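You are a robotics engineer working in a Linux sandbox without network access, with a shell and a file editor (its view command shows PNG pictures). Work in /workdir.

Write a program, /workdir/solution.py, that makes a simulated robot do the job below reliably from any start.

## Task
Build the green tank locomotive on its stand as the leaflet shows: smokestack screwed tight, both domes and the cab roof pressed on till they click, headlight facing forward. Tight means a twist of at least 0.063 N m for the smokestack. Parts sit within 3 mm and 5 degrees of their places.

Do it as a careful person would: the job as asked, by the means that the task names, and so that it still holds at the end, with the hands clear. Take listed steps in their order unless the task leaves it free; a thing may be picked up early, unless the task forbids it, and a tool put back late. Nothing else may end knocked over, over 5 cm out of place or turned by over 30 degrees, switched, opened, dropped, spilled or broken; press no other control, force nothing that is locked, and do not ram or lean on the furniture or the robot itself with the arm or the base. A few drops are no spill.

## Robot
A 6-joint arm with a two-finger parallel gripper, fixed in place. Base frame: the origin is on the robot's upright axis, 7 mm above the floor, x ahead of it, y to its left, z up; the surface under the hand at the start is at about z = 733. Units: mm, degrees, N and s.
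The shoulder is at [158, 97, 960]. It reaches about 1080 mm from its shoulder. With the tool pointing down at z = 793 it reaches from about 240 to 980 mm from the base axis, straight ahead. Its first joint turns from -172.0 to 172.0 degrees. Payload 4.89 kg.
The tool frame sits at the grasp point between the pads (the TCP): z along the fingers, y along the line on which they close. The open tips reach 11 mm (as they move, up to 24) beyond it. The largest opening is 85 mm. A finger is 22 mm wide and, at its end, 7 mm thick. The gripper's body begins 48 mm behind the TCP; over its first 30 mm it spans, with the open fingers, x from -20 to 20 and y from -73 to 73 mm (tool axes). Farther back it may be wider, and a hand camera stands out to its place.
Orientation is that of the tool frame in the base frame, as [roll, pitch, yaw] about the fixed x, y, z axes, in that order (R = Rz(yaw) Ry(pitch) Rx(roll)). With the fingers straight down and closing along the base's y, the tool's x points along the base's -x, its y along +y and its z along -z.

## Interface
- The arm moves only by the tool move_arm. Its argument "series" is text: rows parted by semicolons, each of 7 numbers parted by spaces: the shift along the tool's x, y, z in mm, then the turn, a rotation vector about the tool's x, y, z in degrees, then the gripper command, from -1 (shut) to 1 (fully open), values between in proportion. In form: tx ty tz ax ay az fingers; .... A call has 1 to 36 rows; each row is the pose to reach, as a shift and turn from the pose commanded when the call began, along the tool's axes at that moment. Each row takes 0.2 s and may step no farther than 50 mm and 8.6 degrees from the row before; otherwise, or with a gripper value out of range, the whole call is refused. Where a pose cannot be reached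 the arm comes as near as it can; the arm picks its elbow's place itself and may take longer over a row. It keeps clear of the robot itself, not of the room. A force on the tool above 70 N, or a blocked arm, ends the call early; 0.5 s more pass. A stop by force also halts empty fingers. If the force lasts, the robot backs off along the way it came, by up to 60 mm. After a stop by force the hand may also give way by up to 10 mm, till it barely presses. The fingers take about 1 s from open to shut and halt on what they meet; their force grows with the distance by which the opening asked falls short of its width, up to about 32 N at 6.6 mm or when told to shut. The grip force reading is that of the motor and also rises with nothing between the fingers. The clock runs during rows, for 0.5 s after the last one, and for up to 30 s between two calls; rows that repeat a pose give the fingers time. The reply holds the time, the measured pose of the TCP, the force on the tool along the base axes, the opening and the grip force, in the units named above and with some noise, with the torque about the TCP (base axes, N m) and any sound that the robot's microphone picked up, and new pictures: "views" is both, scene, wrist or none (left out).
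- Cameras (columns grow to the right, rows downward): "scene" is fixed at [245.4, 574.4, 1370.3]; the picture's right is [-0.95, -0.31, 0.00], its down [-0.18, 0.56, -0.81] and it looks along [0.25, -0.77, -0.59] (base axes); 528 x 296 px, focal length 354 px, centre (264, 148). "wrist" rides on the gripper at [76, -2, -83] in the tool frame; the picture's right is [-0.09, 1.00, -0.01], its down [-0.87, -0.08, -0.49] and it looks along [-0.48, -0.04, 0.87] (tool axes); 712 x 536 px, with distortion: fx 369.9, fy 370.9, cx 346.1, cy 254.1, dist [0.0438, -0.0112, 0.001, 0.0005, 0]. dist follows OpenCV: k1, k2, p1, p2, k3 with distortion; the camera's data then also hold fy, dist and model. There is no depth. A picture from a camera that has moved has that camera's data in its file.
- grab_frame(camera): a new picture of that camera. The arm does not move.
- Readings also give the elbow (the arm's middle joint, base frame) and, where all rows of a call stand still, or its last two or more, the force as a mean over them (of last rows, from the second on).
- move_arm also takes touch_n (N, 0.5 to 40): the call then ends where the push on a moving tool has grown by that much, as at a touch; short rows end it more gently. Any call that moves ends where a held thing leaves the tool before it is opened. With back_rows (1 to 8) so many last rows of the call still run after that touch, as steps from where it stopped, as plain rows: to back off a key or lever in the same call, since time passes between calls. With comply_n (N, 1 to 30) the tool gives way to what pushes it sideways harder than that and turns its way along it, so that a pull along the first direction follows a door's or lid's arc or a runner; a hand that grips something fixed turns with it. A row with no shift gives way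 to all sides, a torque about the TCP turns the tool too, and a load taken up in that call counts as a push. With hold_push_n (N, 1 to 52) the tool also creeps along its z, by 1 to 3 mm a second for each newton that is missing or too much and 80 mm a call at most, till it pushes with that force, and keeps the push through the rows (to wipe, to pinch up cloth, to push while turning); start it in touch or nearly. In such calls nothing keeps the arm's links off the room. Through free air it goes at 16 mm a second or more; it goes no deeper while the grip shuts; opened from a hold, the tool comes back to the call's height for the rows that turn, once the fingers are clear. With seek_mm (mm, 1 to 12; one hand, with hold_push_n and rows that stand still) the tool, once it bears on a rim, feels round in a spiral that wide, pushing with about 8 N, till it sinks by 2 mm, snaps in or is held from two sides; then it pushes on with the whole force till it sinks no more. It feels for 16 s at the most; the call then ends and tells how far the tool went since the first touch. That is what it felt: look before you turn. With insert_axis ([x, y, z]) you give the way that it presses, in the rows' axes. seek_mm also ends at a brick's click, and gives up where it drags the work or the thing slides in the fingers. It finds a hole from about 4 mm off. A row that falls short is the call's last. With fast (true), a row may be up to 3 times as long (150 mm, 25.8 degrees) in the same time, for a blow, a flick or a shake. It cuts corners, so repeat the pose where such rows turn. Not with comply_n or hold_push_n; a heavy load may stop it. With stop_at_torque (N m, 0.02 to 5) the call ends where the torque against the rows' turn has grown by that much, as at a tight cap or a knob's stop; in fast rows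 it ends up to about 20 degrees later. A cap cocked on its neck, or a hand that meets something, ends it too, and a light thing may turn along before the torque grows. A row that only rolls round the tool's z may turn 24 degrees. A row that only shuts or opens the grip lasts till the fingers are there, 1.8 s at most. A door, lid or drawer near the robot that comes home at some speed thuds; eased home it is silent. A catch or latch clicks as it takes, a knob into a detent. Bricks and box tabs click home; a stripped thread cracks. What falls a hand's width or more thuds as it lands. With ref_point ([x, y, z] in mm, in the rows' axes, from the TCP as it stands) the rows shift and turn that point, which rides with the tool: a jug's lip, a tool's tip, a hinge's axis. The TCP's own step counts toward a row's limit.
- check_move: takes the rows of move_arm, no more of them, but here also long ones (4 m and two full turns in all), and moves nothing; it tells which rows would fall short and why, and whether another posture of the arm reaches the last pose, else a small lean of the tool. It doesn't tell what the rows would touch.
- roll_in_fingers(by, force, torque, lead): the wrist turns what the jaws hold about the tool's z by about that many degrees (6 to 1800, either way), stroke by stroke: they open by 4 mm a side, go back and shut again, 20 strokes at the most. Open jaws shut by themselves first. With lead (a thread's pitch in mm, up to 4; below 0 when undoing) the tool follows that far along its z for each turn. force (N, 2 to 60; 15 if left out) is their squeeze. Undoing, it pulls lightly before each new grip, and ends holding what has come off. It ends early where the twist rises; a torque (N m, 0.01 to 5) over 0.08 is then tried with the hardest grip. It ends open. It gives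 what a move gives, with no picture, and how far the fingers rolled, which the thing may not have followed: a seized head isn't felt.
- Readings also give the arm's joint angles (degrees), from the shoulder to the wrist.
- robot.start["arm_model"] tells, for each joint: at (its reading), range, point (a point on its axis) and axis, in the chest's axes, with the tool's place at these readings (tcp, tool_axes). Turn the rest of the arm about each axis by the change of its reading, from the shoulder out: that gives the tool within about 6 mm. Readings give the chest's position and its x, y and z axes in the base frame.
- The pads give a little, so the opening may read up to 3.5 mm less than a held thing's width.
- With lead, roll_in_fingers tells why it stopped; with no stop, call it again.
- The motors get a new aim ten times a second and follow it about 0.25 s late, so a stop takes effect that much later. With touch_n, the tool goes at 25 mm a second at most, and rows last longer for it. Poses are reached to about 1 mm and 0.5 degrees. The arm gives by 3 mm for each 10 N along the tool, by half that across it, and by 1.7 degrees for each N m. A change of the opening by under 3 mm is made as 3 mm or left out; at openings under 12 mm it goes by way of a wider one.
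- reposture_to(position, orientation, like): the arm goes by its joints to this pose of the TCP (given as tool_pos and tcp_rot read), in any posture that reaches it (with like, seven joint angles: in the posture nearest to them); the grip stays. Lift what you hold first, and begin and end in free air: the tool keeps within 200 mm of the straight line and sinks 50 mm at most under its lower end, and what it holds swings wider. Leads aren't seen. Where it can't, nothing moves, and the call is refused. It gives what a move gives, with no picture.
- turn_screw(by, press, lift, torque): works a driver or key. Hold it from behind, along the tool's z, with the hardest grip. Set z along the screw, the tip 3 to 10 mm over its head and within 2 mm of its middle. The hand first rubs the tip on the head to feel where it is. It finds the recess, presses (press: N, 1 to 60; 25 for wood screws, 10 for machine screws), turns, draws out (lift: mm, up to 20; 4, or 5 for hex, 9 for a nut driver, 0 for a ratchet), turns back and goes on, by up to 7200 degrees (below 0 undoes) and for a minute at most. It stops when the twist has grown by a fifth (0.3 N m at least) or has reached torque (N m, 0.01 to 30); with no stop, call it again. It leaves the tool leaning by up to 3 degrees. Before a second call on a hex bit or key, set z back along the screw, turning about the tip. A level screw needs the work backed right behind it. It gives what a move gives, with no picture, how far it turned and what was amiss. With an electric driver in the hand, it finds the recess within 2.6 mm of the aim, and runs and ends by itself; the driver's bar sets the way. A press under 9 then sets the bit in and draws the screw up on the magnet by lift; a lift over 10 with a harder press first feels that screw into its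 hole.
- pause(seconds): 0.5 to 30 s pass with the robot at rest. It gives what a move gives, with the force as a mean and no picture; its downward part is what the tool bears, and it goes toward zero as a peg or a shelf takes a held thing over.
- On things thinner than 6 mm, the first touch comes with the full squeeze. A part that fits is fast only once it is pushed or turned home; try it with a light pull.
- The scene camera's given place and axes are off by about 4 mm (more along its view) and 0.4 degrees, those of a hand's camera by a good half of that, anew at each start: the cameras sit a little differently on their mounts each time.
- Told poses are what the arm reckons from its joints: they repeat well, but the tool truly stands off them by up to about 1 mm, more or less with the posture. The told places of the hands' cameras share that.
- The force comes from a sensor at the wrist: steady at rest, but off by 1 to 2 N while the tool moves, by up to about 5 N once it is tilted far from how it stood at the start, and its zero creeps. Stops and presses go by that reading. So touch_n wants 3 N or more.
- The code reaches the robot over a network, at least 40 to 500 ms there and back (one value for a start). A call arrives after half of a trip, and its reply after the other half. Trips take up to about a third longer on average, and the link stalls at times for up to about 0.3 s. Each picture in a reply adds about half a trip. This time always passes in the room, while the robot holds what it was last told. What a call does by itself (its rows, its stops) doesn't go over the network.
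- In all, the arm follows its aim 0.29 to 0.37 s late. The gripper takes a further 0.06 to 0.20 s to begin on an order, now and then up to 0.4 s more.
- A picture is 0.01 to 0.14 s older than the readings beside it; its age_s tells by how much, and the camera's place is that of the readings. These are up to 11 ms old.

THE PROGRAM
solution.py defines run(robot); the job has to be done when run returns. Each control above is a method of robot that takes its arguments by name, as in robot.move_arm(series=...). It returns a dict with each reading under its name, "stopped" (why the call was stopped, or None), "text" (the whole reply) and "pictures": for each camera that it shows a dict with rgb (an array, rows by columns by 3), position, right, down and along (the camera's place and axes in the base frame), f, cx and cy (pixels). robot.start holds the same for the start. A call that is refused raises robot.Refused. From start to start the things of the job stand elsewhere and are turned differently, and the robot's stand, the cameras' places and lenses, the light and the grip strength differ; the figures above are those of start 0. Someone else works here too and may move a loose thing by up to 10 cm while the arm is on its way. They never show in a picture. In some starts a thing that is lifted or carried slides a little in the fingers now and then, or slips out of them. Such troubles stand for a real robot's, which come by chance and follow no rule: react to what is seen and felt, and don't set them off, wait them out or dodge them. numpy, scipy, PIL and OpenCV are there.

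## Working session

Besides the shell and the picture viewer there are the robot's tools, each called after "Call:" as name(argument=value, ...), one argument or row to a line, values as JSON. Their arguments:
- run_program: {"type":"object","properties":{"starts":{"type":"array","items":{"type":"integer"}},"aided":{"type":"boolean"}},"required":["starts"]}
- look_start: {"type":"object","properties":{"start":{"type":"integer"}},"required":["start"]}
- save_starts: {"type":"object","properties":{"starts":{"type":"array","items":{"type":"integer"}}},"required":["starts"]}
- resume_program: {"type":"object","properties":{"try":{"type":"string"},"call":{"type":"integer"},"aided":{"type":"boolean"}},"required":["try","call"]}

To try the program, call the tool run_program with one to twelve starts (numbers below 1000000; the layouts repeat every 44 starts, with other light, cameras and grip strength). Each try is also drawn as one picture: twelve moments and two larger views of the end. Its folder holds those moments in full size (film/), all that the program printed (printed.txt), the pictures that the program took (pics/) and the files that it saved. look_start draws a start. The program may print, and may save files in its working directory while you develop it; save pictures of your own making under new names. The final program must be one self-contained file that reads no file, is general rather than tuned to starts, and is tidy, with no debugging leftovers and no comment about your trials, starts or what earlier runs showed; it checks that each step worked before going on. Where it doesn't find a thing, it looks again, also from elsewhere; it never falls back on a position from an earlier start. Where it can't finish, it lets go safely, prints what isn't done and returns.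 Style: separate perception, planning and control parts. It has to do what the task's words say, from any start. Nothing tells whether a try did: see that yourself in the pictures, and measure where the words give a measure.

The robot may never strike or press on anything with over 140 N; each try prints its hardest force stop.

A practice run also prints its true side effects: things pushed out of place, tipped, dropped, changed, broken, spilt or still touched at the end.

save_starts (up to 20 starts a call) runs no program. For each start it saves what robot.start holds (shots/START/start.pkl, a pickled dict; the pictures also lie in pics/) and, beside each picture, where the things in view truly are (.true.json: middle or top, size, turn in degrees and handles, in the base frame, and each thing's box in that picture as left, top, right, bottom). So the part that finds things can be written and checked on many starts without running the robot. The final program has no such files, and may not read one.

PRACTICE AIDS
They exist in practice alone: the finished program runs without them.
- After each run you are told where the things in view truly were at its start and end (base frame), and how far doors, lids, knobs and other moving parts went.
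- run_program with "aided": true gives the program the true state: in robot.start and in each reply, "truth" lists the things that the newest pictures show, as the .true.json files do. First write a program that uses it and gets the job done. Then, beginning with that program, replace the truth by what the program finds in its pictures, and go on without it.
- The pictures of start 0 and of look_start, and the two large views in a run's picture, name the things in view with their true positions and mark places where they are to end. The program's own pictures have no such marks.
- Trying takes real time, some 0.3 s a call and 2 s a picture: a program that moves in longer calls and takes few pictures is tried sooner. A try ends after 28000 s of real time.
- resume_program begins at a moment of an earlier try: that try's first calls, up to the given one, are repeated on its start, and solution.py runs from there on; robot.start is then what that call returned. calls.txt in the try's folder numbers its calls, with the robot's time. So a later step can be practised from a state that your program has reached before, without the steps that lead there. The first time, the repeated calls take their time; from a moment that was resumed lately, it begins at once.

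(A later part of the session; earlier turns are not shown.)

```bash
cd /workdir && cat src/55_planning.py src/45_tracking.py
```

```text
# ======================================================================================
# Planning: free ways, viewpoints and grasps
# ======================================================================================

HOUSING_RADIUS = 62.0
MOST_LEAN = 62.0
TALLEST_PART = 50.0
WORK_BOXES = np.array([[(-900, -900, -900), (900, 900, 58)], [(-120, -40, 0), (120, 40, 120)]])


def box_distances(boxes, points):
    """Each point's distance from the nearest of some boxes, along the axis that parts them most."""
    return np.maximum(boxes[:, :1] - points, points - boxes[:, 1:]).max(axis=2).min(axis=0)


def box_corners(boxes):
    return np.concatenate([boxes[:, ends, range(3)] for ends in itertools.product((0, 1), repeat=3)])


def likeliest_spot(catches):
    """Where a hole most likely is, from the expected place, given the points at which a part has caught."""
    spots = grid(*[np.linspace(-2.5, 2.5, 21)] * 2, catches[-1][2]).reshape(-1, 3)
    ruled_out = np.exp(-0.5 * (((spots[:, None] - catches) / (0.7, 0.7, 3)) ** 2).sum(axis=2))
    return spots[(np.exp(-0.5 * (spots[:, :2] ** 2).sum(axis=1)) * (1 - 0.9 * ruled_out).prod(axis=1)).argmax()]


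@cache
def holds(kind, scale):
    """All ways to hold a part: the tool's poses in the part's frame, the widths and the costs."""
    options = []
    for grip in kind.grips:
        closing, width = AXES[grip.axis], 2 * grip.half[grip.axis] * scale
        patch = scale * np.array(list(itertools.product(np.linspace(-1, 1, 7), repeat=3))) * grip.half
        leans = [0] if grip.axis == kind.spin else np.add.outer((0, 90, 180, 270), (0, 15, 30, 36, 54, 60, 75)).flat
        for side, lean in itertools.product((closing, -closing)[:1 + (kind.turns == 1 or grip.axis == 2)], leans):
            along = turn(closing, lean) @ (X if grip.axis == 2 else -Z)
            rotation = np.column_stack([np.cross(side, along), side, along])
            across, _, deep = (patch @ rotation).T
            for aside, short in itertools.product((0, 4, -4, 7, -7, 10, -10), (0, 1.5, 3, 5, 7, 9)):
                tip = min(deep.max() + 3.5, 12) - short
                covered = np.mean(ramp(PAD_HALF - abs(across - aside), 0, 2.5) * ramp(tip - deep, 0.3, 2.8))
                if covered > 0.27:
                    centre = scale * np.array(grip.centre) + rotation @ (aside, 0, tip - tip_reach(width))
                    options.append((pose(rotation, centre), width,
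                                    grip.cost + 6 * (1 - covered) + 0.15 * (abs(aside) + short)))
    return [np.array(column) for column in zip(*options)]


def least_leans(body, frames, options, widths):
    """For each hold, the hand's least lean over those frames that keep the fingertips above the body's underside."""
    ups, along = frames[:, 2, :3], options[:, :3, 2]
    tips = options[:, :3, 3] + along * np.vectorize(tip_reach)(widths)[:, None]
    clear = ups @ tips.T - PAD_HALF * abs(ups @ options[:, :3, 0].T) > (ups @ body.corners.T).min(axis=1, keepdims=True)
    return np.degrees(np.arccos(np.clip(np.where(clear, -ups @ along.T, -1).max(axis=0), -1, 1)))


@dataclass
class Stance:
    """The hand at a part: the tool's pose, the part's pose and how far the fingers may open."""
    cost: float = np.inf
    tool: np.ndarray = None
    part: np.ndarray = None
    opening: float = None


@dataclass
class Transfer:
    """One hold that suits both the place where a part lies and the place where it is to go."""
    width: float
    take: Stance
    leave: Stance


class Planner:
    """Finds poses and ways for the hand that keep clear of all that is known."""

    def __init__(self, start):
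        self.kinematics = Kinematics(start)
        self.mount = inverse(tool_pose(start)) @ camera_pose(start["pictures"]["wrist"])
        self.site = None
        self.floor = NOMINAL_SURFACE + 70
        self.failures = []      # poses of the tool that did not work out, and are less readily chosen again

    def gaps(self, boxes, frame, things, mirror=False):
        """The distance from some boxes in a frame to each thing, where that is short, and to the floor."""
        back = inverse(frame)

        def distances(points):
            local = carry(back, points)
            local[:, 1] = abs(local[:, 1]) if mirror else local[:, 1]
            return box_distances(boxes, local)

        corners = box_corners(boxes)
        corners = carry(frame, np.vstack([corners, corners * (1, -1, 1)]) if mirror else corners)
        gaps = [corners[:, 2].min() - self.floor]
        for thing in things:
            least = max(corners[:, 2].min() - thing.corners[:, 2].max(),
                        distances(thing.centre[None])[0] - thing.body.radius)
            if least < 20:
                least = min(distances(carry(thing.frame, thing.body.wire)).min(),
                            thing.body.distance(carry(inverse(thing.frame), corners)).min())
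            gaps.append(least - thing.slack)
        return np.array(gaps)

    def hand_gaps(self, tool, opening, things):
        return self.gaps(hand_boxes(opening), tool, things, mirror=True)

    def arm_fits(self, tool, spare=8.0):
        """Whether the arm reaches a pose, with its wrist above the work and clear of the leaflet."""
        if not self.kinematics.reaches(tool, spare):
            return False
        if self.site is None:
            return True
        housings, leaflet = self.kinematics.solve(tool)[1], self.site.leaflet
        local = self.site.on_board(housings)[0]
        return bool(box_distances(WORK_BOXES, local).min() > HOUSING_RADIUS + spare
                    and abs(local[:, 0]).max() < BOARD_HALF[0] + 138 - spare
                    and leaflet.body.distance(carry(inverse(leaflet.frame), housings)).min() > HOUSING_RADIUS + 7 + spare)

    def room(self, tool, opening, load=None):
        """The gaps round the hand and its load, a Thing whose frame is given in the tool's."""
        things = self.site.things if self.site else []
        gaps = self.hand_gaps(tool, opening, things)
        return gaps if load is None else np.minimum(gaps, self.gaps(load.body.bounds, tool @ load.frame, things))

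    def clearance(self, tool, opening):
        return self.room(tool, opening).min() if self.arm_fits(tool) else -np.inf

    def sees(self, tool, point, margin=6.0):
        """Whether the hand's camera has a free line of sight to within a margin of a point."""
        things = [self.site.leaflet, *self.site.model] if self.site else []
        return in_sight(carry(tool, self.mount[:3, 3]), point[None], placed(things), margin)[0]

    def routes(self, start, end, opening, load=None):
        """Lists of waypoints from start to end, the shortest first.

        Away from their ends they pass above any loose part, wherever it may have been put.
        """
        ends = [(tool, self.room(tool, opening, load) - 1) for tool in (start, end)]
        overhead = self.site.board.frame[2, 3] + TALLEST_PART - self.floor if self.site else 0
        cramped = not self.arm_fits(start)

        def free(a, b):
            distance, roll = gap(a, b)[0], abs(self.kinematics.roll(a) - self.kinematics.roll(b))
            count = math.ceil(max(distance / 15, roll / 8, angle_between(a[:3, 2], b[:3, 2]) / 4, 1))
            for share in np.arange(1, count + 1) / count:
                tool = self.kinematics.between(a, b, share)
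                room = self.room(tool, opening, load)
                ways = [(np.linalg.norm(tool[:2, 3] - at[:2, 3]), gaps) for at, gaps in ends]
                if (room.min() < min(12, *(0.7 * gaps.min() + 0.3 * way + min(gaps.min(), 0) for way, gaps in ways))
                        or room[0] < min(overhead, *(gaps[0] + way for way, gaps in ways))
                        or not (self.arm_fits(tool, spare=2) or cramped and gap(tool, start)[0] < 100)):
                    return False
            return True

        if free(start, end):
            yield [end]
        low, high = sorted((start[2, 3], end[2, 3]))
        front = self.site.board.frame[:3, 1] if self.site else -unit(end[:3, 3] * (1, 1, 0))
        heights = [low + rise for rise in (40, 90) if low + rise < high - 20] + [high + rise for rise in (0, 35, 80, 140)]
        for aside, height in itertools.product((0, 70, -70, 140), heights):
            over = [shift(*(front * aside + Z * max(0, height - tool[2, 3]))) @ tool for tool in (start, end)]
            way = [start, *over, end]
            if all(free(*way[k:k + 2]) for k in (1, 0, 2)):
                yield [b for a, b in zip(way, way[1:]) if max(gap(a, b)) > 0.01]

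    def viewpoint(self, target, distance, bearing, slant):
        """The tool's pose for a look at target along a bearing, slanted from straight down."""
        ray = self.mount[:3, :3] @ unit((0, -0.22, 1))
        rotation = turn(Z, bearing) @ DOWN @ turn(Y, math.degrees(math.atan2(-ray[0], ray[2])) - slant)
        return pose(rotation, target - rotation @ (ray * distance + self.mount[:3, 3]))

    def viewpoints(self, target, distance, bearing, slant, margin):
        """Free poses that see to within a margin of the target: for that look, else for ones like it."""
        changes = itertools.product((0, 20, 45, 80, -30), (0, 25, -25, 60, -60, 100, -100, 180), (0, 15, -15, 30))
        for farther, swerve, lean in sorted(changes, key=lambda c: abs(c[0]) + abs(c[1]) + 2 * abs(c[2])):
            tool = self.viewpoint(target, distance + farther, bearing + swerve, slant + lean)
            if self.clearance(tool, FULL_OPENING) > 10 and self.sees(tool, target, margin):
                yield tool

    def stance(self, body, frames, hold, width, things, roll, most_lean, limit):
        """The best way, under a cost limit, to have the hand at a part that may lie in several frames."""
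        tools = frames @ hold
        leans = np.degrees(np.arccos(np.clip(-tools[:, 2, 2], -1, 1)))
        options = sorted((0.08 * leans[k] + 0.006 * abs(self.kinematics.roll(tools[k]) - roll), k)
                         for k in np.flatnonzero(leans <= most_lean))
        best = Stance(limit)
        softness = np.array([1.0] + [1.0 + 2 * thing.slack for thing in things])
        for cost, k in options:
            if cost >= best.cost:
                break
            tool = tools[k]
            if not (self.arm_fits(tool) and self.arm_fits(shift(z=50) @ tool) and self.arm_fits(tool @ shift(z=-45))):
                continue
            shut = self.hand_gaps(tool, width, things)
            if shut.min() < 0.7:
                continue
            cost += 0 if self.sees(tool, carry(frames[k], body.centre)) else 2
            cost += 1.5 * sum(np.less(gap(tool, failure), (12, 20)).all() for failure in self.failures)
            for margin, price in ((16, 0), (8, 0.8)):
                gaps = np.minimum(shut, self.hand_gaps(tool, width + margin, things))
                total = cost + price + 4 * np.exp(-np.maximum(gaps, 0) / softness).sum()
                if (gaps.min() > 0.7 and total < best.cost
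                        and self.hand_gaps(tool, width + margin, [Thing(body, frames[k])])[1] > 1):
                    best = Stance(total, tool, frames[k], width + margin)
        return best if best.tool is not None else None

    def transfer(self, part, goals, tool, most_lean=MOST_LEAN):
        """The best hold for bringing a part to one of several frames; None if no hold suits both."""
        frames = part.frame @ alike(part.kind)
        options, widths, costs = holds(part.kind, self.site.scale)
        leans = [least_leans(part.body, side, options, widths) for side in (frames, goals)]
        bounds = np.where((leans[0] <= MOST_LEAN) & (leans[1] <= most_lean), costs + 0.08 * sum(leans), np.inf)
        things = [thing for thing in self.site.things if thing is not part]
        best, least = None, 40.0
        for tried, k in enumerate(np.argsort(bounds)):
            if bounds[k] >= least or tried > (400 if best is None else 40):
                break
            take = self.stance(part.body, frames, options[k], widths[k], things, self.kinematics.roll(tool),
                               MOST_LEAN, least - costs[k] - 0.08 * leans[1][k])
            leave = take and self.stance(part.body, goals, options[k], widths[k], things,
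                                         self.kinematics.roll(take.tool), most_lean, least - costs[k] - take.cost)
            if leave:
                best, least = Transfer(widths[k], take, leave), costs[k] + take.cost + leave.cost
        return best

    def free_spots(self, part):
        """A few points in the most open stretches of the board."""
        site = self.site
        spots = grid(np.arange(-330, 331, 15), np.arange(-45, 170, 15), 0).reshape(-1, 3)
        spots = carry(site.board.frame, spots * site.scale)
        crowd = np.vstack([carry(thing.frame, thing.body.wire) for thing in site.things if thing is not part])
        room = cKDTree(crowd[:, :2]).query(spots[:, :2])[0] - part.body.radius
        reach = np.linalg.norm((spots - self.kinematics.origin)[:, :2], axis=1)
        worth = np.minimum(room, 60) - 0.03 * np.linalg.norm(spots - part.centre, axis=1) - 0.06 * abs(reach - 540)
        for _ in range(6):
            spot = spots[worth.argmax()]
            worth[np.linalg.norm(spots - spot, axis=1) < 60] = -np.inf
            yield spot

    def can_right(self, body, frame):
        """Whether the hand has room to come, leaning, from the top of a part that lies on its side."""
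        tool = pose(turn(Z, heading(frame[:3, 2])) @ DOWN @ turn(Y, 57), carry(frame, body.centre))
        return self.clearance(tool @ shift(z=-45), 40) > 3

    def places(self, part, ups):
        return np.array([shift(*spot) @ turned(Z, angle) @ resting(part.body, up)
                         for spot in self.free_spots(part) for angle in range(0, 360, 30) for up in ups])

    def regrasp(self, part, tool):
        """A transfer to an open spot: upright if that can be done, else so that it can be righted there."""
        plan = self.transfer(part, self.places(part, [Z]), tool)
        if plan is None:
            sides = [place @ alike(part.kind)[::max(1, part.kind.turns // 4)]
                     for place in self.places(part, [up for up in part.kind.rests if not up[2]])
                     if self.can_right(part.body, place)]
            plan = self.transfer(part, np.concatenate(sides), tool) if sides else None
        return plan

    def clear_round(self, part, tool):
        """A loose neighbour that may keep the hand from a part, and a transfer that takes it away; or None for both."""
        def distance(thing):
            return np.linalg.norm(thing.centre - part.centre) - thing.body.radius - part.body.radius

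        for thing in sorted(self.site.loose, key=distance):
            if thing is not part and distance(thing) < 45 and (plan := self.regrasp(thing, tool)):
                return thing, plan
        return None, None

    def way_out(self, load, width, tool):
        """A stance for putting down what the hand holds, upright if possible; or None."""
        part = Thing(load.body, tool @ load.frame, load.kind)
        for up in (Z, *load.kind.rests):
            turns = alike(load.kind) if load.kind.spin == 1 or up is not Z else np.eye(4)[None]
            frames = (self.places(part, [up])[:, None] @ turns).reshape(-1, 4, 4)
            stance = self.stance(load.body, shift(z=1) @ frames, inverse(load.frame), width, self.site.things,
                                 self.kinematics.roll(tool), MOST_LEAN, 40)
            if stance:
                return stance
        return None

    def above(self, point, opening, tool):
        """Upright poses of the tool at a point, those with the most room and the least turning first."""
        tools = [pose(turn(Z, angle) @ DOWN, point) for angle in range(0, 360, 15)]
        costs = [0.01 * abs(self.kinematics.roll(option) - self.kinematics.roll(tool))
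                 - min(self.clearance(option, opening), 8) for option in tools]
        return [tools[k] for k in np.argsort(costs) if np.isfinite(costs[k])]
# ======================================================================================
# Perception: keeping track of the parts on the table, in the hand and on the model
# ======================================================================================

SEATED = 0.48           # the share of its edges that a part in its place shows at least


def look_over(site, views, centre, half, doubted=None):
    """Bring the list of loose parts up to date round a centre; a doubted one is also sought anew."""
    search = Search(site, views)

    def updated(thing):
        return search.refine(thing.kind, [Belief(thing.frame, (1.5, 1.5, 0.4, 0.7, 0.7, 3))])

    for thing in (thing for thing in site.loose if thing is not doubted):
        if (np.linalg.norm(thing.centre - centre) < max(half) + thing.body.radius
                and any(view.shows(thing.centre) for view in views)):
            thing = updated(thing)
        if thing.merit > 0.7 * site.least_merit:
            search.accept(thing)
    if doubted is None:
        site.loose = search.run(site.wanted, centre, half)
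        return
    level, propped = updated(doubted), search.refine_freely(doubted)
    log('  former', level.merit, propped.merit, gap(level.frame, propped.frame))  #DEV
    former = propped if propped.merit > level.merit + 0.08 else level
    site.loose = search.run(site.wanted, centre, half)
    rivals = [thing for thing in site.loose if thing.overlaps(former)]
    if former.merit > 0.85 * site.least_merit and all(standing(former) > 1.1 * standing(rival) for rival in rivals):
        site.loose = [thing for thing in site.loose if thing not in rivals] + [former]


def find_again(site, part, view):
    """A loose part's exact pose from a close view; None if it no longer lies there."""
    others = placed(thing for thing in site.model + site.loose if thing is not part)
    frame = fit_edges(part.body, Belief(part.frame, (1.5, 1.5, 0.3, 0.7, 0.7, 2)), [view], (2, 1.2, 0.8), others)
    return frame if edge_support(part.body, frame, [view], others)[0] > 0.42 else None


def find_in_hand(load, view, spread):
    """A held part's pose in the tool's frame, allowing that it has sunk or slid, and its edges' support."""
    body, axes = load.body, view.tool[:3, :3]
    still = fit_edges(body, Belief(view.tool @ load.frame, spread, axes), [view], (1.2, 0.8, 0.6))
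    score = edge_score(body, still, [view], 7)
    pads = view.tool @ shift(z=tip_reach(view.opening) - 8)

    def best_of(slides, spread):
        rivals = pads @ poses(slides[:, :2] @ (X, Z), slides[:, 2:] * Y) @ inverse(pads) @ still
        best = (score(rivals) - 0.06 * np.linalg.norm(slides / most, axis=1)).argmax()
        return fit_edges(body, Belief(rivals[best], spread, axes), [view], (1, 0.6))

    most = np.array([4, 8, min(20, 500 / body.radius)])
    sunk = best_of(np.outer(np.linspace(0, 8, 33), (-axes[2, 0], -axes[2, 2], 0)), (0.2, 0.2, 0.4, 0.4, 0.5, 0.4))
    slid = best_of(most * list(itertools.product(*(np.linspace(-1, 1, n) for n in (9, 29, 21)))),
                   (0.4, 0.2, 0.4, 0.5, 1, 0.5))
    fits = still, sunk, slid
    supports = [edge_support(body, fit, [view])[0] for fit in fits]
    chosen = np.argmax(np.subtract(supports, (0, 0.08, 0.22)))
    log('  hand', *[step_between(load.frame, inverse(view.tool) @ fit, body.centre) * (1, 1, 1, 57, 57, 57) for fit in (still, fits[chosen or 2])], tuple(supports), ('', 'SUNK', 'SLID')[chosen])  #DEV
    shot(view, body, fits[chosen], 'hand' + ('', ' SUNK', ' SLID')[chosen])  #DEV
    return inverse(view.tool) @ fits[chosen], supports[chosen]


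def find_model(site, views):
    """The model's pose. It is loose on the board, so its dark shape is also sought farther round."""
    former = site.stand.frame
    body = Body([Solid(solid.material, carry(inverse(former) @ thing.frame, solid.corners), solid.smooth)
                 for thing in site.model for solid in thing.body.solids], spacing=4)
    shades = [(2 * ramp(view.brightness / np.exp(site.mat.mean()), 0.7, 0.45) - 1) * view.free for view in views]

    def darkness(frames):
        return sum(view.read(shade, carry(frames, body.wire[::7])).mean(axis=1) for view, shade in zip(views, shades))

    def search(frame, score, reach):
        best = climb(lambda trials: score(level_poses(frame, trials)), (reach, reach, 0.001, 0.4 * reach), 10, 150)[0]
        return level_poses(frame, best[None])[0]

    def fit(frame):
        frame = fit_edges(body, Belief(frame, (1, 1, 0.003, 0.001, 0.001, 1)), views, (2, 1.2, 0.8))
        log('  model', (step_between(former, frame) * (1, 1, 1, 57, 57, 57))[[0, 1, 5]], *edge_support(body, frame, views))  #DEV
        return Thing(body, frame, merit=edge_support(body, frame, views)[0])

    fits = [fit(former)]
    if fits[0].merit < SEATED or max(gap(fits[0].frame, former)) > 0.8:
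        pushed = search(former, darkness, 25)
        for frame in (former, *(pushed @ shift(x) for x in range(-36, 37, 12))):
            fits.append(fit(search(frame, edge_score(body, frame, views, 12), 6)))
    return max(fits, key=lambda thing: thing.merit).frame


def find_host(site, seat, load, view):
    """The pose of what a seat is on, as seen from the hand that hovers over it."""
    host = site.host(seat)
    others = [*placed(thing for thing in site.model if thing is not host), (load.body, view.tool @ load.frame)]
    spread = (0.4, 0.4, 0.15, 0.1, 0.1, 0.2) if host is site.stand else (0.5, 0.6, 0.15, 0.2, 0.15, 0.8)
    frame = fit_edges(host.body, Belief(host.frame, spread, host.frame[:3, :3]), [view], (2, 1.3, 0.8), others)
    log('  host', step_between(host.frame, frame) * (1, 1, 1, 57, 57, 57), edge_support(host.body, frame, [view], others))  #DEV
    return frame


def lies_as(part, frame):
    """Whether a pose is as good as a part's own."""
    kind, body = part.kind, part.body
    if kind.spin is None:
        angle = min(gap(frame, twin)[1] for twin in part.frame @ alike(kind))
    else:
        angle = min(angle_between(frame[:3, kind.spin], twin[:3, kind.spin]) for twin in part.frame @ alike(kind))
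    return np.linalg.norm(carry(frame, body.centre) - part.centre) < 2.8 and angle < max(4.5, 140 / body.radius)


def fit_built(site, part, views):
    """A built part's exact pose, the share of its edges that the views bear out, and their length."""
    others = placed(thing for thing in site.model if thing is not part)
    frame = fit_edges(part.body, Belief(part.frame, (0.7, 0.7, 0.7, 1.5, 1.5, 1.5)), views, (2, 1.2, 0.8), others)
    shot(views[-1], part.body, frame, 'seated', others)  #DEV
    return frame, *edge_support(part.body, frame, views, others)


def seat_support(site, seat, views):
    """How well some views bear out that a built part is in its place."""
    frame, support, length = fit_built(site, site.built[seat], views)
    log('  seated', seat.name, *gap(site.built[seat].frame, frame), support, length)  #DEV
    return support if length > 40 and lies_as(site.built[seat], frame) else 0.0


def check_heading(site, seat, views):
    """Strike a part off the model if its colours show it to sit a quarter or half turn round on its square peg."""
    part = site.built.pop(seat)
    search, frame = Search(site, views), fit_built(site, part, views)[0]
    rivals = [search.rate(seat.kind, frame @ turned(Z, angle)) for angle in (0, 90, 180, 270)]
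    best = max(rivals, key=search.explained)
    log('  heading', [(round(float(t.merit), 2), round(search.explained(t))) for t in rivals])  #DEV
    if best.merit > rivals[0].merit and search.explained(best) > 1.15 * search.explained(rivals[0]):
        site.loose.append(best)
    else:
        site.built[seat] = part


def reassess(site, seat, views, felt=True):
    """Strike a part off the model if it is seen to lie otherwise or to be gone.

    One that was not felt to go home also has to show its edges in the right place.
    """
    support, part = seat_support(site, seat, views), site.built.pop(seat)
    search = Search(site, views)
    colour = search.colour_score(part.body, part.frame, 300)(part.frame[None])[0]
    cocked = search.refine_freely(part)
    cocked.merit = edge_support(part.body, cocked.frame, views, placed(site.model))[0]
    for thing in site.loose:
        search.accept(thing)
    rivals = [cocked, *search.run([seat.kind], part.centre, (60, 60))[len(site.loose):]]
    best = max(rivals, key=lambda thing: thing.merit)
    log('  REASSESS', support, colour, [(round(float(t.merit), 2), np.round(gap(t.frame, part.frame), 1)) for t in rivals]); shot(views[0], part.body, best.frame, 'rival', placed(site.model))  #DEV
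    if best.merit > max(SEATED, support + 0.12) and not lies_as(part, best.frame):
        site.loose.append(best)
    elif colour > -0.2 and (felt or support > SEATED):
        site.built[seat] = part
```

```bash
cd /workdir && cat src/70_control.py src/25_hand.py dev/env.py dev/record.py dev/ed.py dev/rep.py
```

```text
# ======================================================================================
# Control: moving the arm and the fingers
# ======================================================================================

class Setback(Exception):
    """A step did not work out; the job takes a new look and tries again."""


class Arm:
    """Turns poses into rows for the robot and keeps its newest readings."""

    ROW_MM, ROW_DEGREES, ROWS = 42.0, 7.6, 36

    def __init__(self, robot, kinematics):
        self.robot, self.kinematics = robot, kinematics
        self.opening = FULL_OPENING
        self.reading = robot.start
        self.aim = self.tool    # the commanded pose, round which the tool's own scatters a little
        self.sounds = []

    @property
    def tool(self):
        return tool_pose(self.reading)

    @property
    def width(self):
        return self.reading["width"]

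    @property
    def force(self):
        return np.array(self.reading["ft_force"])

    @property
    def holding(self):
        """Whether something keeps the fingers from closing as far as they were told."""
        return self.width > self.opening + 2.5

    def heard(self, *words):
        return any(word in sound for sound in self.sounds for word in words)

    def series(self, targets):
        back, rows, previous = inverse(self.aim), [], np.zeros(3)
        grip = float(np.clip(2 * self.opening / FULL_OPENING - 1, -1, 1))
        for step in back @ np.array(targets):
            short = turn_vector(step[:3, :3])
            previous = min((short, short - 360 * unit(short)), key=lambda v: np.linalg.norm(v - previous))
            rows.append(" ".join(f"{v:.3f}" for v in (*step[:3, 3], *previous, grip)))
        return ";".join(rows)

    def call(self, control, **arguments):
        try:
            self.reading = control(**arguments)
        except self.robot.Refused as refusal:
            raise Setback(f"the robot refused a move ({refusal})") from refusal
        self.sounds.append(str(self.reading.get("heard", "")))
        return self.reading

    def send(self, targets, look=False, **options):
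        """Move through some poses, a row for each. Tells why the move was stopped, if it was."""
        reply = self.call(self.robot.move_arm, series=self.series(targets), views="wrist" if look else "none", **options)
        self.aim = self.tool if reply["stopped"] or "out of reach" in reply["text"] else targets[-1]
        return reply["stopped"] or ""

    def leg(self, a, b, pace=1.0, settle=True):
        """Rows from a to b, slowing down at the end if the tool is to come to rest there."""
        fine = [self.kinematics.between(a, b, share) for share in np.linspace(0, 1, 9)]
        steps = np.array([gap(p, q) for p, q in zip(fine, fine[1:])]).max(axis=0) * 8
        rows = max(steps[0] / self.ROW_MM, steps[1] / self.ROW_DEGREES) / pace
        weights = np.ones(max(1, math.ceil(rows)))
        if settle and rows * pace > 0.3:
            weights = np.append(np.ones(max(1, math.ceil(rows - 0.5))), [0.4, 0.1])
        return [self.kinematics.between(a, b, s) for s in np.cumsum(weights) / weights.sum()]

    def rows(self, waypoints, pace=1.0):
        stops = [self.aim, *waypoints]
        return [row for a, b in zip(stops, stops[1:]) for row in self.leg(a, b, pace)]

    def can_follow(self, waypoints):
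        """Ask the robot whether it would reach every pose on the way."""
        rows = self.rows(waypoints)
        rows = rows[::-1][::math.ceil(len(rows) / self.ROWS)][::-1]
        try:
            return "short" not in self.robot.check_move(series=self.series(rows))["text"]
        except self.robot.Refused:
            return False

    def follow(self, waypoints, pace=1.0, look=False):
        """Move through free air; a stop or a pose out of reach is a setback."""
        rows = self.rows(waypoints, pace) + [waypoints[-1]]
        while rows:
            count = len(rows) if len(rows) <= self.ROWS else min(self.ROWS - 1, len(rows) - 5)
            batch, rows = rows[:count], rows[count:]
            stopped = self.send(batch + batch[-1:] * bool(rows), look and not rows)
            distance, angle = gap(self.tool, batch[-1])
            trust = 0.2 if distance < 1.3 and angle < 0.7 else 1.0
            self.aim = nudged(self.aim, trust * step_between(self.aim, self.tool), self.aim[:3, 3])
            if stopped or distance > 8 or angle > 2.5:
                raise Setback(f"the arm fell short of its aim ({stopped})")
            if rows:
                rows = self.leg(self.aim, rows[0], settle=False) + rows[1:]

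    def rest(self, look=False):
        self.send([self.aim] * 3, look)

    def grip(self, opening, look=False):
        self.opening = opening
        self.rest(look)

    def slide(self, travel, touch, careful=0.0, look=False):
        """Move straight, the last careful mm slowly, until the push has grown by touch N. Tells whether it did."""
        start, length, way = self.aim, float(np.linalg.norm(travel)), unit(travel)
        brisk = max(length - careful, 0)
        marks = np.linspace(0, brisk, min(math.ceil(brisk / 4.5), self.ROWS // 2) + 1)[1:]
        slow = min(math.ceil((length - brisk) / 1.2), self.ROWS - 1 - len(marks))
        marks = [*marks, *np.linspace(brisk, length, slow + 1)[1:], length]
        stopped = self.send([shift(*way * mark) @ start for mark in marks], look, touch_n=touch)
        if "row's line" in stopped:
            self.aim = shift(*way * ((self.tool - start)[:3, 3] @ way)) @ start
        return bool(stopped)

    def sink(self, height, touch, careful=60.0):
        """Go straight down toward a height until the push has grown by touch N."""
        return self.slide(Z * (height - self.aim[2, 3]), touch, careful)

    def hop(self, point):
        """Lift a little and move across to just above a point."""
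        over = pose(self.aim[:3, :3], point + 3 * Z)
        self.send([shift(z=3) @ self.aim] * 2 + [over] * 2)

    def roll(self, degrees, force, torque, lead):
        """Spin what stands between the fingers, until the twist rises to a torque."""
        self.call(self.robot.roll_in_fingers, by=degrees, force=force, torque=torque, lead=lead)
        self.opening, self.aim = self.width, self.tool

    def twist(self, width, torque, push):
        """Grip what stands between the fingers, bear down and turn it slowly. Tells whether it withstood a torque."""
        start, opening = self.aim, self.opening
        self.grip(width)
        rows = [start @ turned(Z, 0.7 * max(0, row)) for row in range(-3, self.ROWS - 3)]
        withstood = self.holding and "torque grew" in self.send(rows, hold_push_n=push, stop_at_torque=torque)
        log('  twisted', self.width, gap(start, self.tool), self.reading['stopped'], self.reading['ft_torque'], self.force)  #DEV
        self.grip(opening)
        self.follow([self.aim @ shift(z=-9)])
        self.follow([start @ shift(z=-5), start])
        return withstood
# ======================================================================================
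# The hand's shape, in the tool's frame
# ======================================================================================

FULL_OPENING = 85.0
PAD_HALF = 11.0
DOWN = np.diag([-1.0, 1.0, -1.0])


def tip_reach(opening):
    """How far the fingertips stand beyond the TCP; they swing forward as they close."""
    return math.sqrt(57.5 ** 2 - (opening / 2 - 5.7) ** 2) - 33.0


def hand_boxes(opening):
    """Low and high corners of boxes round the hand's half at y > 0, from the fingertip back."""
    y, tip = opening / 2, tip_reach(opening)
    return np.array([
        [(-PAD_HALF, y, tip - 38), (PAD_HALF, y + 8, tip)],
        [(-PAD_HALF, y, tip - 38), (PAD_HALF, y + 14, tip - 10)],
        [(-14, y + 6, tip - 45), (14, y + 24, tip - 25)],
        [(-20, y + 1, -64), (20, y + 32, tip - 38)],
        [(-20, max(0, y - 12), -64), (20, y + 32, tip - 48)],
        [(-20, 0, -96), (20, max(68, y + 32), -52)],
        [(-38, 0, -96), (38, 44, -76)],
        [(-44, 0, -230), (44, 44, -96)],
        [(38, 0, -135), (108, 34, -58)]])


def hand_body(opening):
    """As much of the hand as its own camera sees."""
    solids = [box(BLACK, *zip(low - 0.4, high + 0.4)) for low, high in hand_boxes(opening)[:-2]]
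    return Body(mirrored(1, *solids))
import os; os.environ['OMP_NUM_THREADS']=os.environ['OPENBLAS_NUM_THREADS']='1'
import glob,pickle,json,time,sys
for _f in sorted(glob.glob('/workdir/src/*.py')): exec(compile(open(_f).read(),_f,'exec'))
cv2.setNumThreads(1); np.set_printoptions(precision=2,suppress=True,linewidth=170)
NAMES={'red driving wheelset':WHEELSET,'can motor':MOTOR,'cylinder block':CYLINDERS,'running board':RUNNING_BOARD,'side tank':TANK,'green boiler':BOILER,'green cab':CAB,'coal bunker':BUNKER,'red headlight':HEADLIGHT,'cab roof':ROOF,'smokestack':STACK,'green sand dome':SAND_DOME,'brass steam dome':STEAM_DOME}
def draw(view,pairs,zoom=None,n=300,others=()):
    im=(255*(view.rgb[:,:,::-1]/255)**0.75).astype(np.uint8); A=np.array([[1.,0,0],[0,1,0]])
    if zoom is not None:
        p=view.pixels(carry(zoom[1],zoom[0].corners)); c=(p.min(0)+p.max(0))/2; z=n/((p.max(0)-p.min(0)).max()*1.25+16)
        A=np.array([[z,0,n/2-c[0]*z],[0,z,n/2-c[1]*z]]); im=cv2.warpAffine(im,A,(n,n),flags=cv2.INTER_CUBIC)
    im=np.ascontiguousarray(im)
    for b,f in pairs:
        o=Outline(view,b,f,3,[q for q in others if q[1] is not f])
        if len(o.points):
            for p,w in zip(o.pixels@A[:,:2].T+A[:,2],o.residuals(f,1)[3]): cv2.circle(im,tuple((p*8).astype(int)),5,(255,255,0) if w>0.25 else (0,0,255),-1,cv2.LINE_AA,3)
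    return im
def sheet(L,cols,name='a'):
    L=list(L)+[L[0]*0]*(-len(L)%cols); cv2.imwrite(f'/workdir/tmp/{name}.jpg',np.vstack([np.hstack(L[i:i+cols]) for i in range(0,len(L),cols)]))
def load(rn,pics=True):
    """replies of a run by call number"""
    files={c:iter(sorted(glob.glob(f'/workdir/runs/{rn}/pics/*_{c}.png'),key=lambda p:int(p.split('/')[-1].split('_')[0]))) for c in('scene','wrist')}
    R={}; f=open(f'/workdir/runs/{rn}/rec.pkl','rb')
    while True:
        try: n,name,kw,r=pickle.load(f)
        except Exception: break
        r['call']=name; r['kw']=kw; r['n']=n; r['run']=rn; R[n]=r
        for c,p in (r.get('pictures') or {}).items(): p['file']=next(files[c],None)
    return R
def full(r):
    return dict(r,pictures={c:dict(p,rgb=cv2.imread(p['file'])[:,:,::-1].copy()) for c,p in (r.get('pictures') or {}).items()})
def survey_of(st):
    rn=f'009_start{st}'; R=load(rn); tags=pickle.load(open(f'/workdir/runs/{rn}/tags.pkl','rb'))
    F,s,C,LF=pickle.load(open('/workdir/tmp/sites.pkl','rb'))[rn]
    site=Site(F,s,Thing(Body([box(PAPER, LEAFLET_HALF, (-LEAFLET_HEIGHT, 0), (-4, 0))], spacing=8),LF,slack=4))
    V=[View(full(R[n]),correction=C) for n in tags]
    T={}
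    for n in list(tags)[:8]:
        for o in R[n]['truth']:
            if o['name'] in NAMES: T[o['name'],tuple(o['centre'])]=o
    return site,V[:8],V[8:],list(T.values())
STARTS=(12,2,6,1,16,0,19,22,4,5)
def site_of(rn):
    """re-run the site part of a run's start"""
    R=load(rn); fn=f'/workdir/tmp/site_{rn}.pkl'; P=[n for n in R if n and R[n].get('pictures')][:14]
    if not os.path.exists(fn):
        V=[View(full(R[n])) for n in P]; B=find_board([View(full(R[0]),c) for c in('scene','wrist')]); B,s=fit_board(B,V[:8]); F=find_stand(B,s,V[:8]); L=find_leaflet(B,s,V[:8])
        F,s,C,_=calibrate(F,s,V[8:]+V[:8]); pickle.dump((F,s,C,L.frame),open(fn,'wb'))
    F,s,C,LF=pickle.load(open(fn,'rb'))
    site=Site(F,s,Thing(Body([box(PAPER, LEAFLET_HALF, (-LEAFLET_HEIGHT, 0), (-4, 0))], spacing=8),LF,slack=4))
    return site,R,(lambda n:View(full(R[n]),correction=C)),P
log=print
def shot(*a,**k): pass
KINDS={k.name:k for k in LARGEST_FIRST}; SEATS={s.name:s for s in LEAFLET}
def state(rn,n):
    """site as known at the last step begun before call n"""
    k=max(k for k in (int(f.split('_')[-1][:-4]) for f in glob.glob(f'/workdir/runs/{rn}/state_*.pkl')) if k<=n); d=pickle.load(open(f'/workdir/runs/{rn}/state_{k}.pkl','rb'))
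    s=Site(d.get('B',d['F']),d['scale'],Thing(Body([box(PAPER, LEAFLET_HALF, (-LEAFLET_HEIGHT, 0), (-4, 0))], spacing=8),d['L'],slack=4)); s.mat,s.wood=d['mat'],d['wood']; s.stand.frame=d['F']
    s.loose=[Thing(s.bodies[KINDS[n]],f,KINDS[n],1.5,m) for n,f,m in d['loose']]; s.built={SEATS[n]:Thing(s.bodies[SEATS[n].kind],f,SEATS[n].kind) for n,f in d['built']}
    s.C=d['C']; s.d=d
    return s
import pickle as _pk, time as _tm, traceback as _tb
_LOG=open('log.txt','w'); _REC=open('rec.pkl','wb'); _T0=_tm.time(); np.set_printoptions(precision=2,suppress=True,linewidth=200)
def log(*a): print(*a,file=_LOG,flush=True)
class Recorder:
    def __init__(s,robot):
        s.robot=robot; s.Refused=robot.Refused; s.n=0; s.start=robot.start; s.save('start',{},robot.start)
    def save(s,name,kw,r):
        q=dict(r)
        if q.get('pictures'): q['pictures']={c:{k:v for k,v in p.items() if k!='rgb'} for c,p in q['pictures'].items()}
        _pk.dump((s.n,name,kw,q),_REC); _REC.flush()
    def __getattr__(s,name):
        def call(**kw):
            s.n+=1
            try: r=getattr(s.robot,name)(**kw)
            except s.Refused as e:
                s.save(name,kw,{'refused':str(e)}); log(s.n,'REFUSED',name,e); raise
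            s.save(name,kw,r); return r
        return call
_SHOTS=[]
def log(*a): print(*[round(float(v),2) if isinstance(v,(float,np.floating)) else np.array(v) if isinstance(v,tuple) else v for v in a],file=_LOG,flush=True)
def shot(view,body,frame,tag,others=(),n=200):
    im=(255*(view.rgb[:,:,::-1]/255)**0.75).astype(np.uint8)
    p=view.pixels(carry(frame,body.corners)); p=np.clip(p,0,view.size); c=(p.min(0)+p.max(0))/2; z=n/((p.max(0)-p.min(0)).max()*1.2+40)
    A=np.array([[z,0,n/2-c[0]*z],[0,z,n/2-c[1]*z]]); im=np.ascontiguousarray(cv2.warpAffine(im,A,(n,n),flags=cv2.INTER_AREA))
    o=Outline(view,body,frame,3,others)
    if len(o.points):
        for p,w in list(zip(o.pixels@A[:,:2].T+A[:,2],o.residuals(frame,1)[3]))[::2]: cv2.circle(im,tuple((p*8).astype(int)),4,(255,255,0) if w>0.25 else (0,0,255),-1,cv2.LINE_AA,3)
    cv2.putText(im,f'{_ROBOT.n} {tag}',(2,12),0,0.45,(255,0,255),1); _SHOTS.append(im)
def _sheets():
    for k in range(0,len(_SHOTS),48):
        L=_SHOTS[k:k+48]; L=L+[L[0]*0]*(-len(L)%8); cv2.imwrite(f'sheet{k//48}.jpg',np.vstack([np.hstack(L[i:i+8]) for i in range(0,len(L),8)]))
_run=run
def run(robot):
    global _ROBOT
    _ROBOT=Recorder(robot)
    try: _run(_ROBOT)
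    except Exception: log(_tb.format_exc()); print(_tb.format_exc()[-600:])
    finally: _sheets(); log('END',_ROBOT.n,_tm.time()-_T0)
import glob as _gl
_K={k.name:k for k in LARGEST_FIRST}; _S={s.name:s for s in LEAFLET}
_build,_explore,_init=Job.build,Job.explore,Job.__init__
def _b(self,seat):
    s=self.site
    _pk.dump(dict(t=self.arm.reading['time_s'],C=self.correction,bearing=self.bearing,F=s.stand.frame,B=s.board.frame,fast=[k.name for k in self.fastened],scale=s.scale,L=s.leaflet.frame,opening=self.arm.opening,start=self.first,
        loose=[(t.kind.name,t.frame,t.merit) for t in s.loose],built=[(k.name,t.frame) for k,t in s.built.items()],mat=s.mat,wood=s.wood,pos=self.arm.reading['tool_pos']),open(f'state_{self.robot.n}.pkl','wb'))
    return _build(self,seat)
def _i(self,robot):
    self.state=None; self.first={k:v for k,v in robot.start.items() if k!='pictures'}
    if robot.start['time_s']>0:
        for f in sorted(_gl.glob('/workdir/runs/*/state_*.pkl'))[::-1]:
            d=_pk.load(open(f,'rb'))
            if abs(d['t']-robot.start['time_s'])<3 and np.allclose(d['pos'],robot.start['tool_pos'],atol=1.5): self.state=d; break
        real=robot.start; robot.start=self.first=self.state['start']; _init(self,robot); self.arm.reading=robot.start=real; self.arm.aim=self.arm.tool
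    else:
        self.first['pictures']={c:{k:v for k,v in p.items() if k!='rgb'} for c,p in robot.start['pictures'].items()}; _init(self,robot)
def _e(self):
    d=self.state
    if d is None: return _explore(self)
    s=Site(d.get('B',d['F']),d['scale'],Thing(Body([box(PAPER, LEAFLET_HALF, (-LEAFLET_HEIGHT, 0), (-4, 0))], spacing=8),d['L'],slack=4)); s.mat,s.wood=d['mat'],d['wood']; s.stand.frame=d['F']; self.fastened={_S[n] for n in d.get('fast',[n for n,f in d['built'] if _S[n].fastening])}
    s.loose=[Thing(s.bodies[_K[n]],f,_K[n],1.5,m) for n,f,m in d['loose']]; s.built={_S[n]:Thing(s.bodies[_S[n].kind],f,_S[n].kind) for n,f in d['built']}
    self.planner.site=self.site=s; self.planner.floor=s.table; self.correction=d['C']; self.bearing=d['bearing']; self.arm.opening=d['opening']
Job.build,Job.explore,Job.__init__=_b,_e,_i
def sub(fn,a,b,n=1):
    fn='/workdir/src/'+fn; s=open(fn).read(); assert s.count(a)==n,(fn,a,s.count(a)); open(fn,'w').write(s.replace(a,b))
def between(fn,a,b,new):
    fn='/workdir/src/'+fn; s=open(fn).read(); i=s.index(a); j=s.index(b,i+1) if b else len(s); open(fn,'w').write(s[:i]+new+s[j:])
"""python dev/rep.py prefix..: the notable lines of the logs"""
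import sys,re,glob,numpy as np
np.set_printoptions(precision=1,suppress=True,linewidth=200)
def nums(l): return np.array(list(map(float,re.findall(r'-?\d+\.\d*(?:e[-+]\d+)?',l))))
for f in sorted(sum([glob.glob(f'/workdir/runs/{p}*/log.txt') for p in sys.argv[1:]],[])):
    L=open(f).read().splitlines(); print('==',f.split('/')[3],L[0],L[-1]); out=[]; seat=''; low=[]
    def flush():
        global out
        if out: print(' ',seat,':',' | '.join(out))
        out=[]
    for l in L[1:]:
        w=l.split()[0] if l.split() else ''
        if w not in('lowered','pushed') and low:
            if len(low)>1: out.append('low '+' '.join(str(v).replace('  ',' ') for v in low))
            low=[]
        if ' call ' in l: flush(); seat=l.rsplit(' ',1)[0].replace(' call ','@')
        elif w=='found': print('  found',l.count('(')) if l.count('(')!=16 else 0
        elif w in('lowered','pushed'): low.append(nums(l)[:3])
        elif w in('SETBACK','REASSESS','undo') or 'REFUSED' in l or 'Error' in l or 'File' in l: out.append(l.strip()[:140])
        elif w=='heading': out.append(l.strip())
        elif w=='regrasp': out.append('regrasp')
        elif w=='hand' and l.rstrip().endswith(('SUNK','SLID')): n=nums(l); out.append(f'{l.split()[-1]} {n[[6,8,10]]} {n[12:].round(2).tolist()}')
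        elif w=='model':
            n=nums(l)
            if np.hypot(*n[:2])>0.8 or abs(n[2])>0.6 or n[3]<0.48: out.append(f'model {n[:3]} {n[3]}') if not(out and out[-1].startswith('model')) else 0
        elif w=='seated' and nums(l)[2]<0.48: out.append(l.strip())
        elif w=='located' and nums(l)[0]<0.42: out.append(l.strip())
        elif w=='rolled': out.append('rolled '+('T' if 'rose' in l else '')+str(nums(l)[0]))
        elif w=='twisted': out.append('tw '+('T' if 'grew' in l else '')+str(nums(l)[2]))
        elif w.isupper() and w!='END': out.append(l.strip()[:140])
    flush()
```

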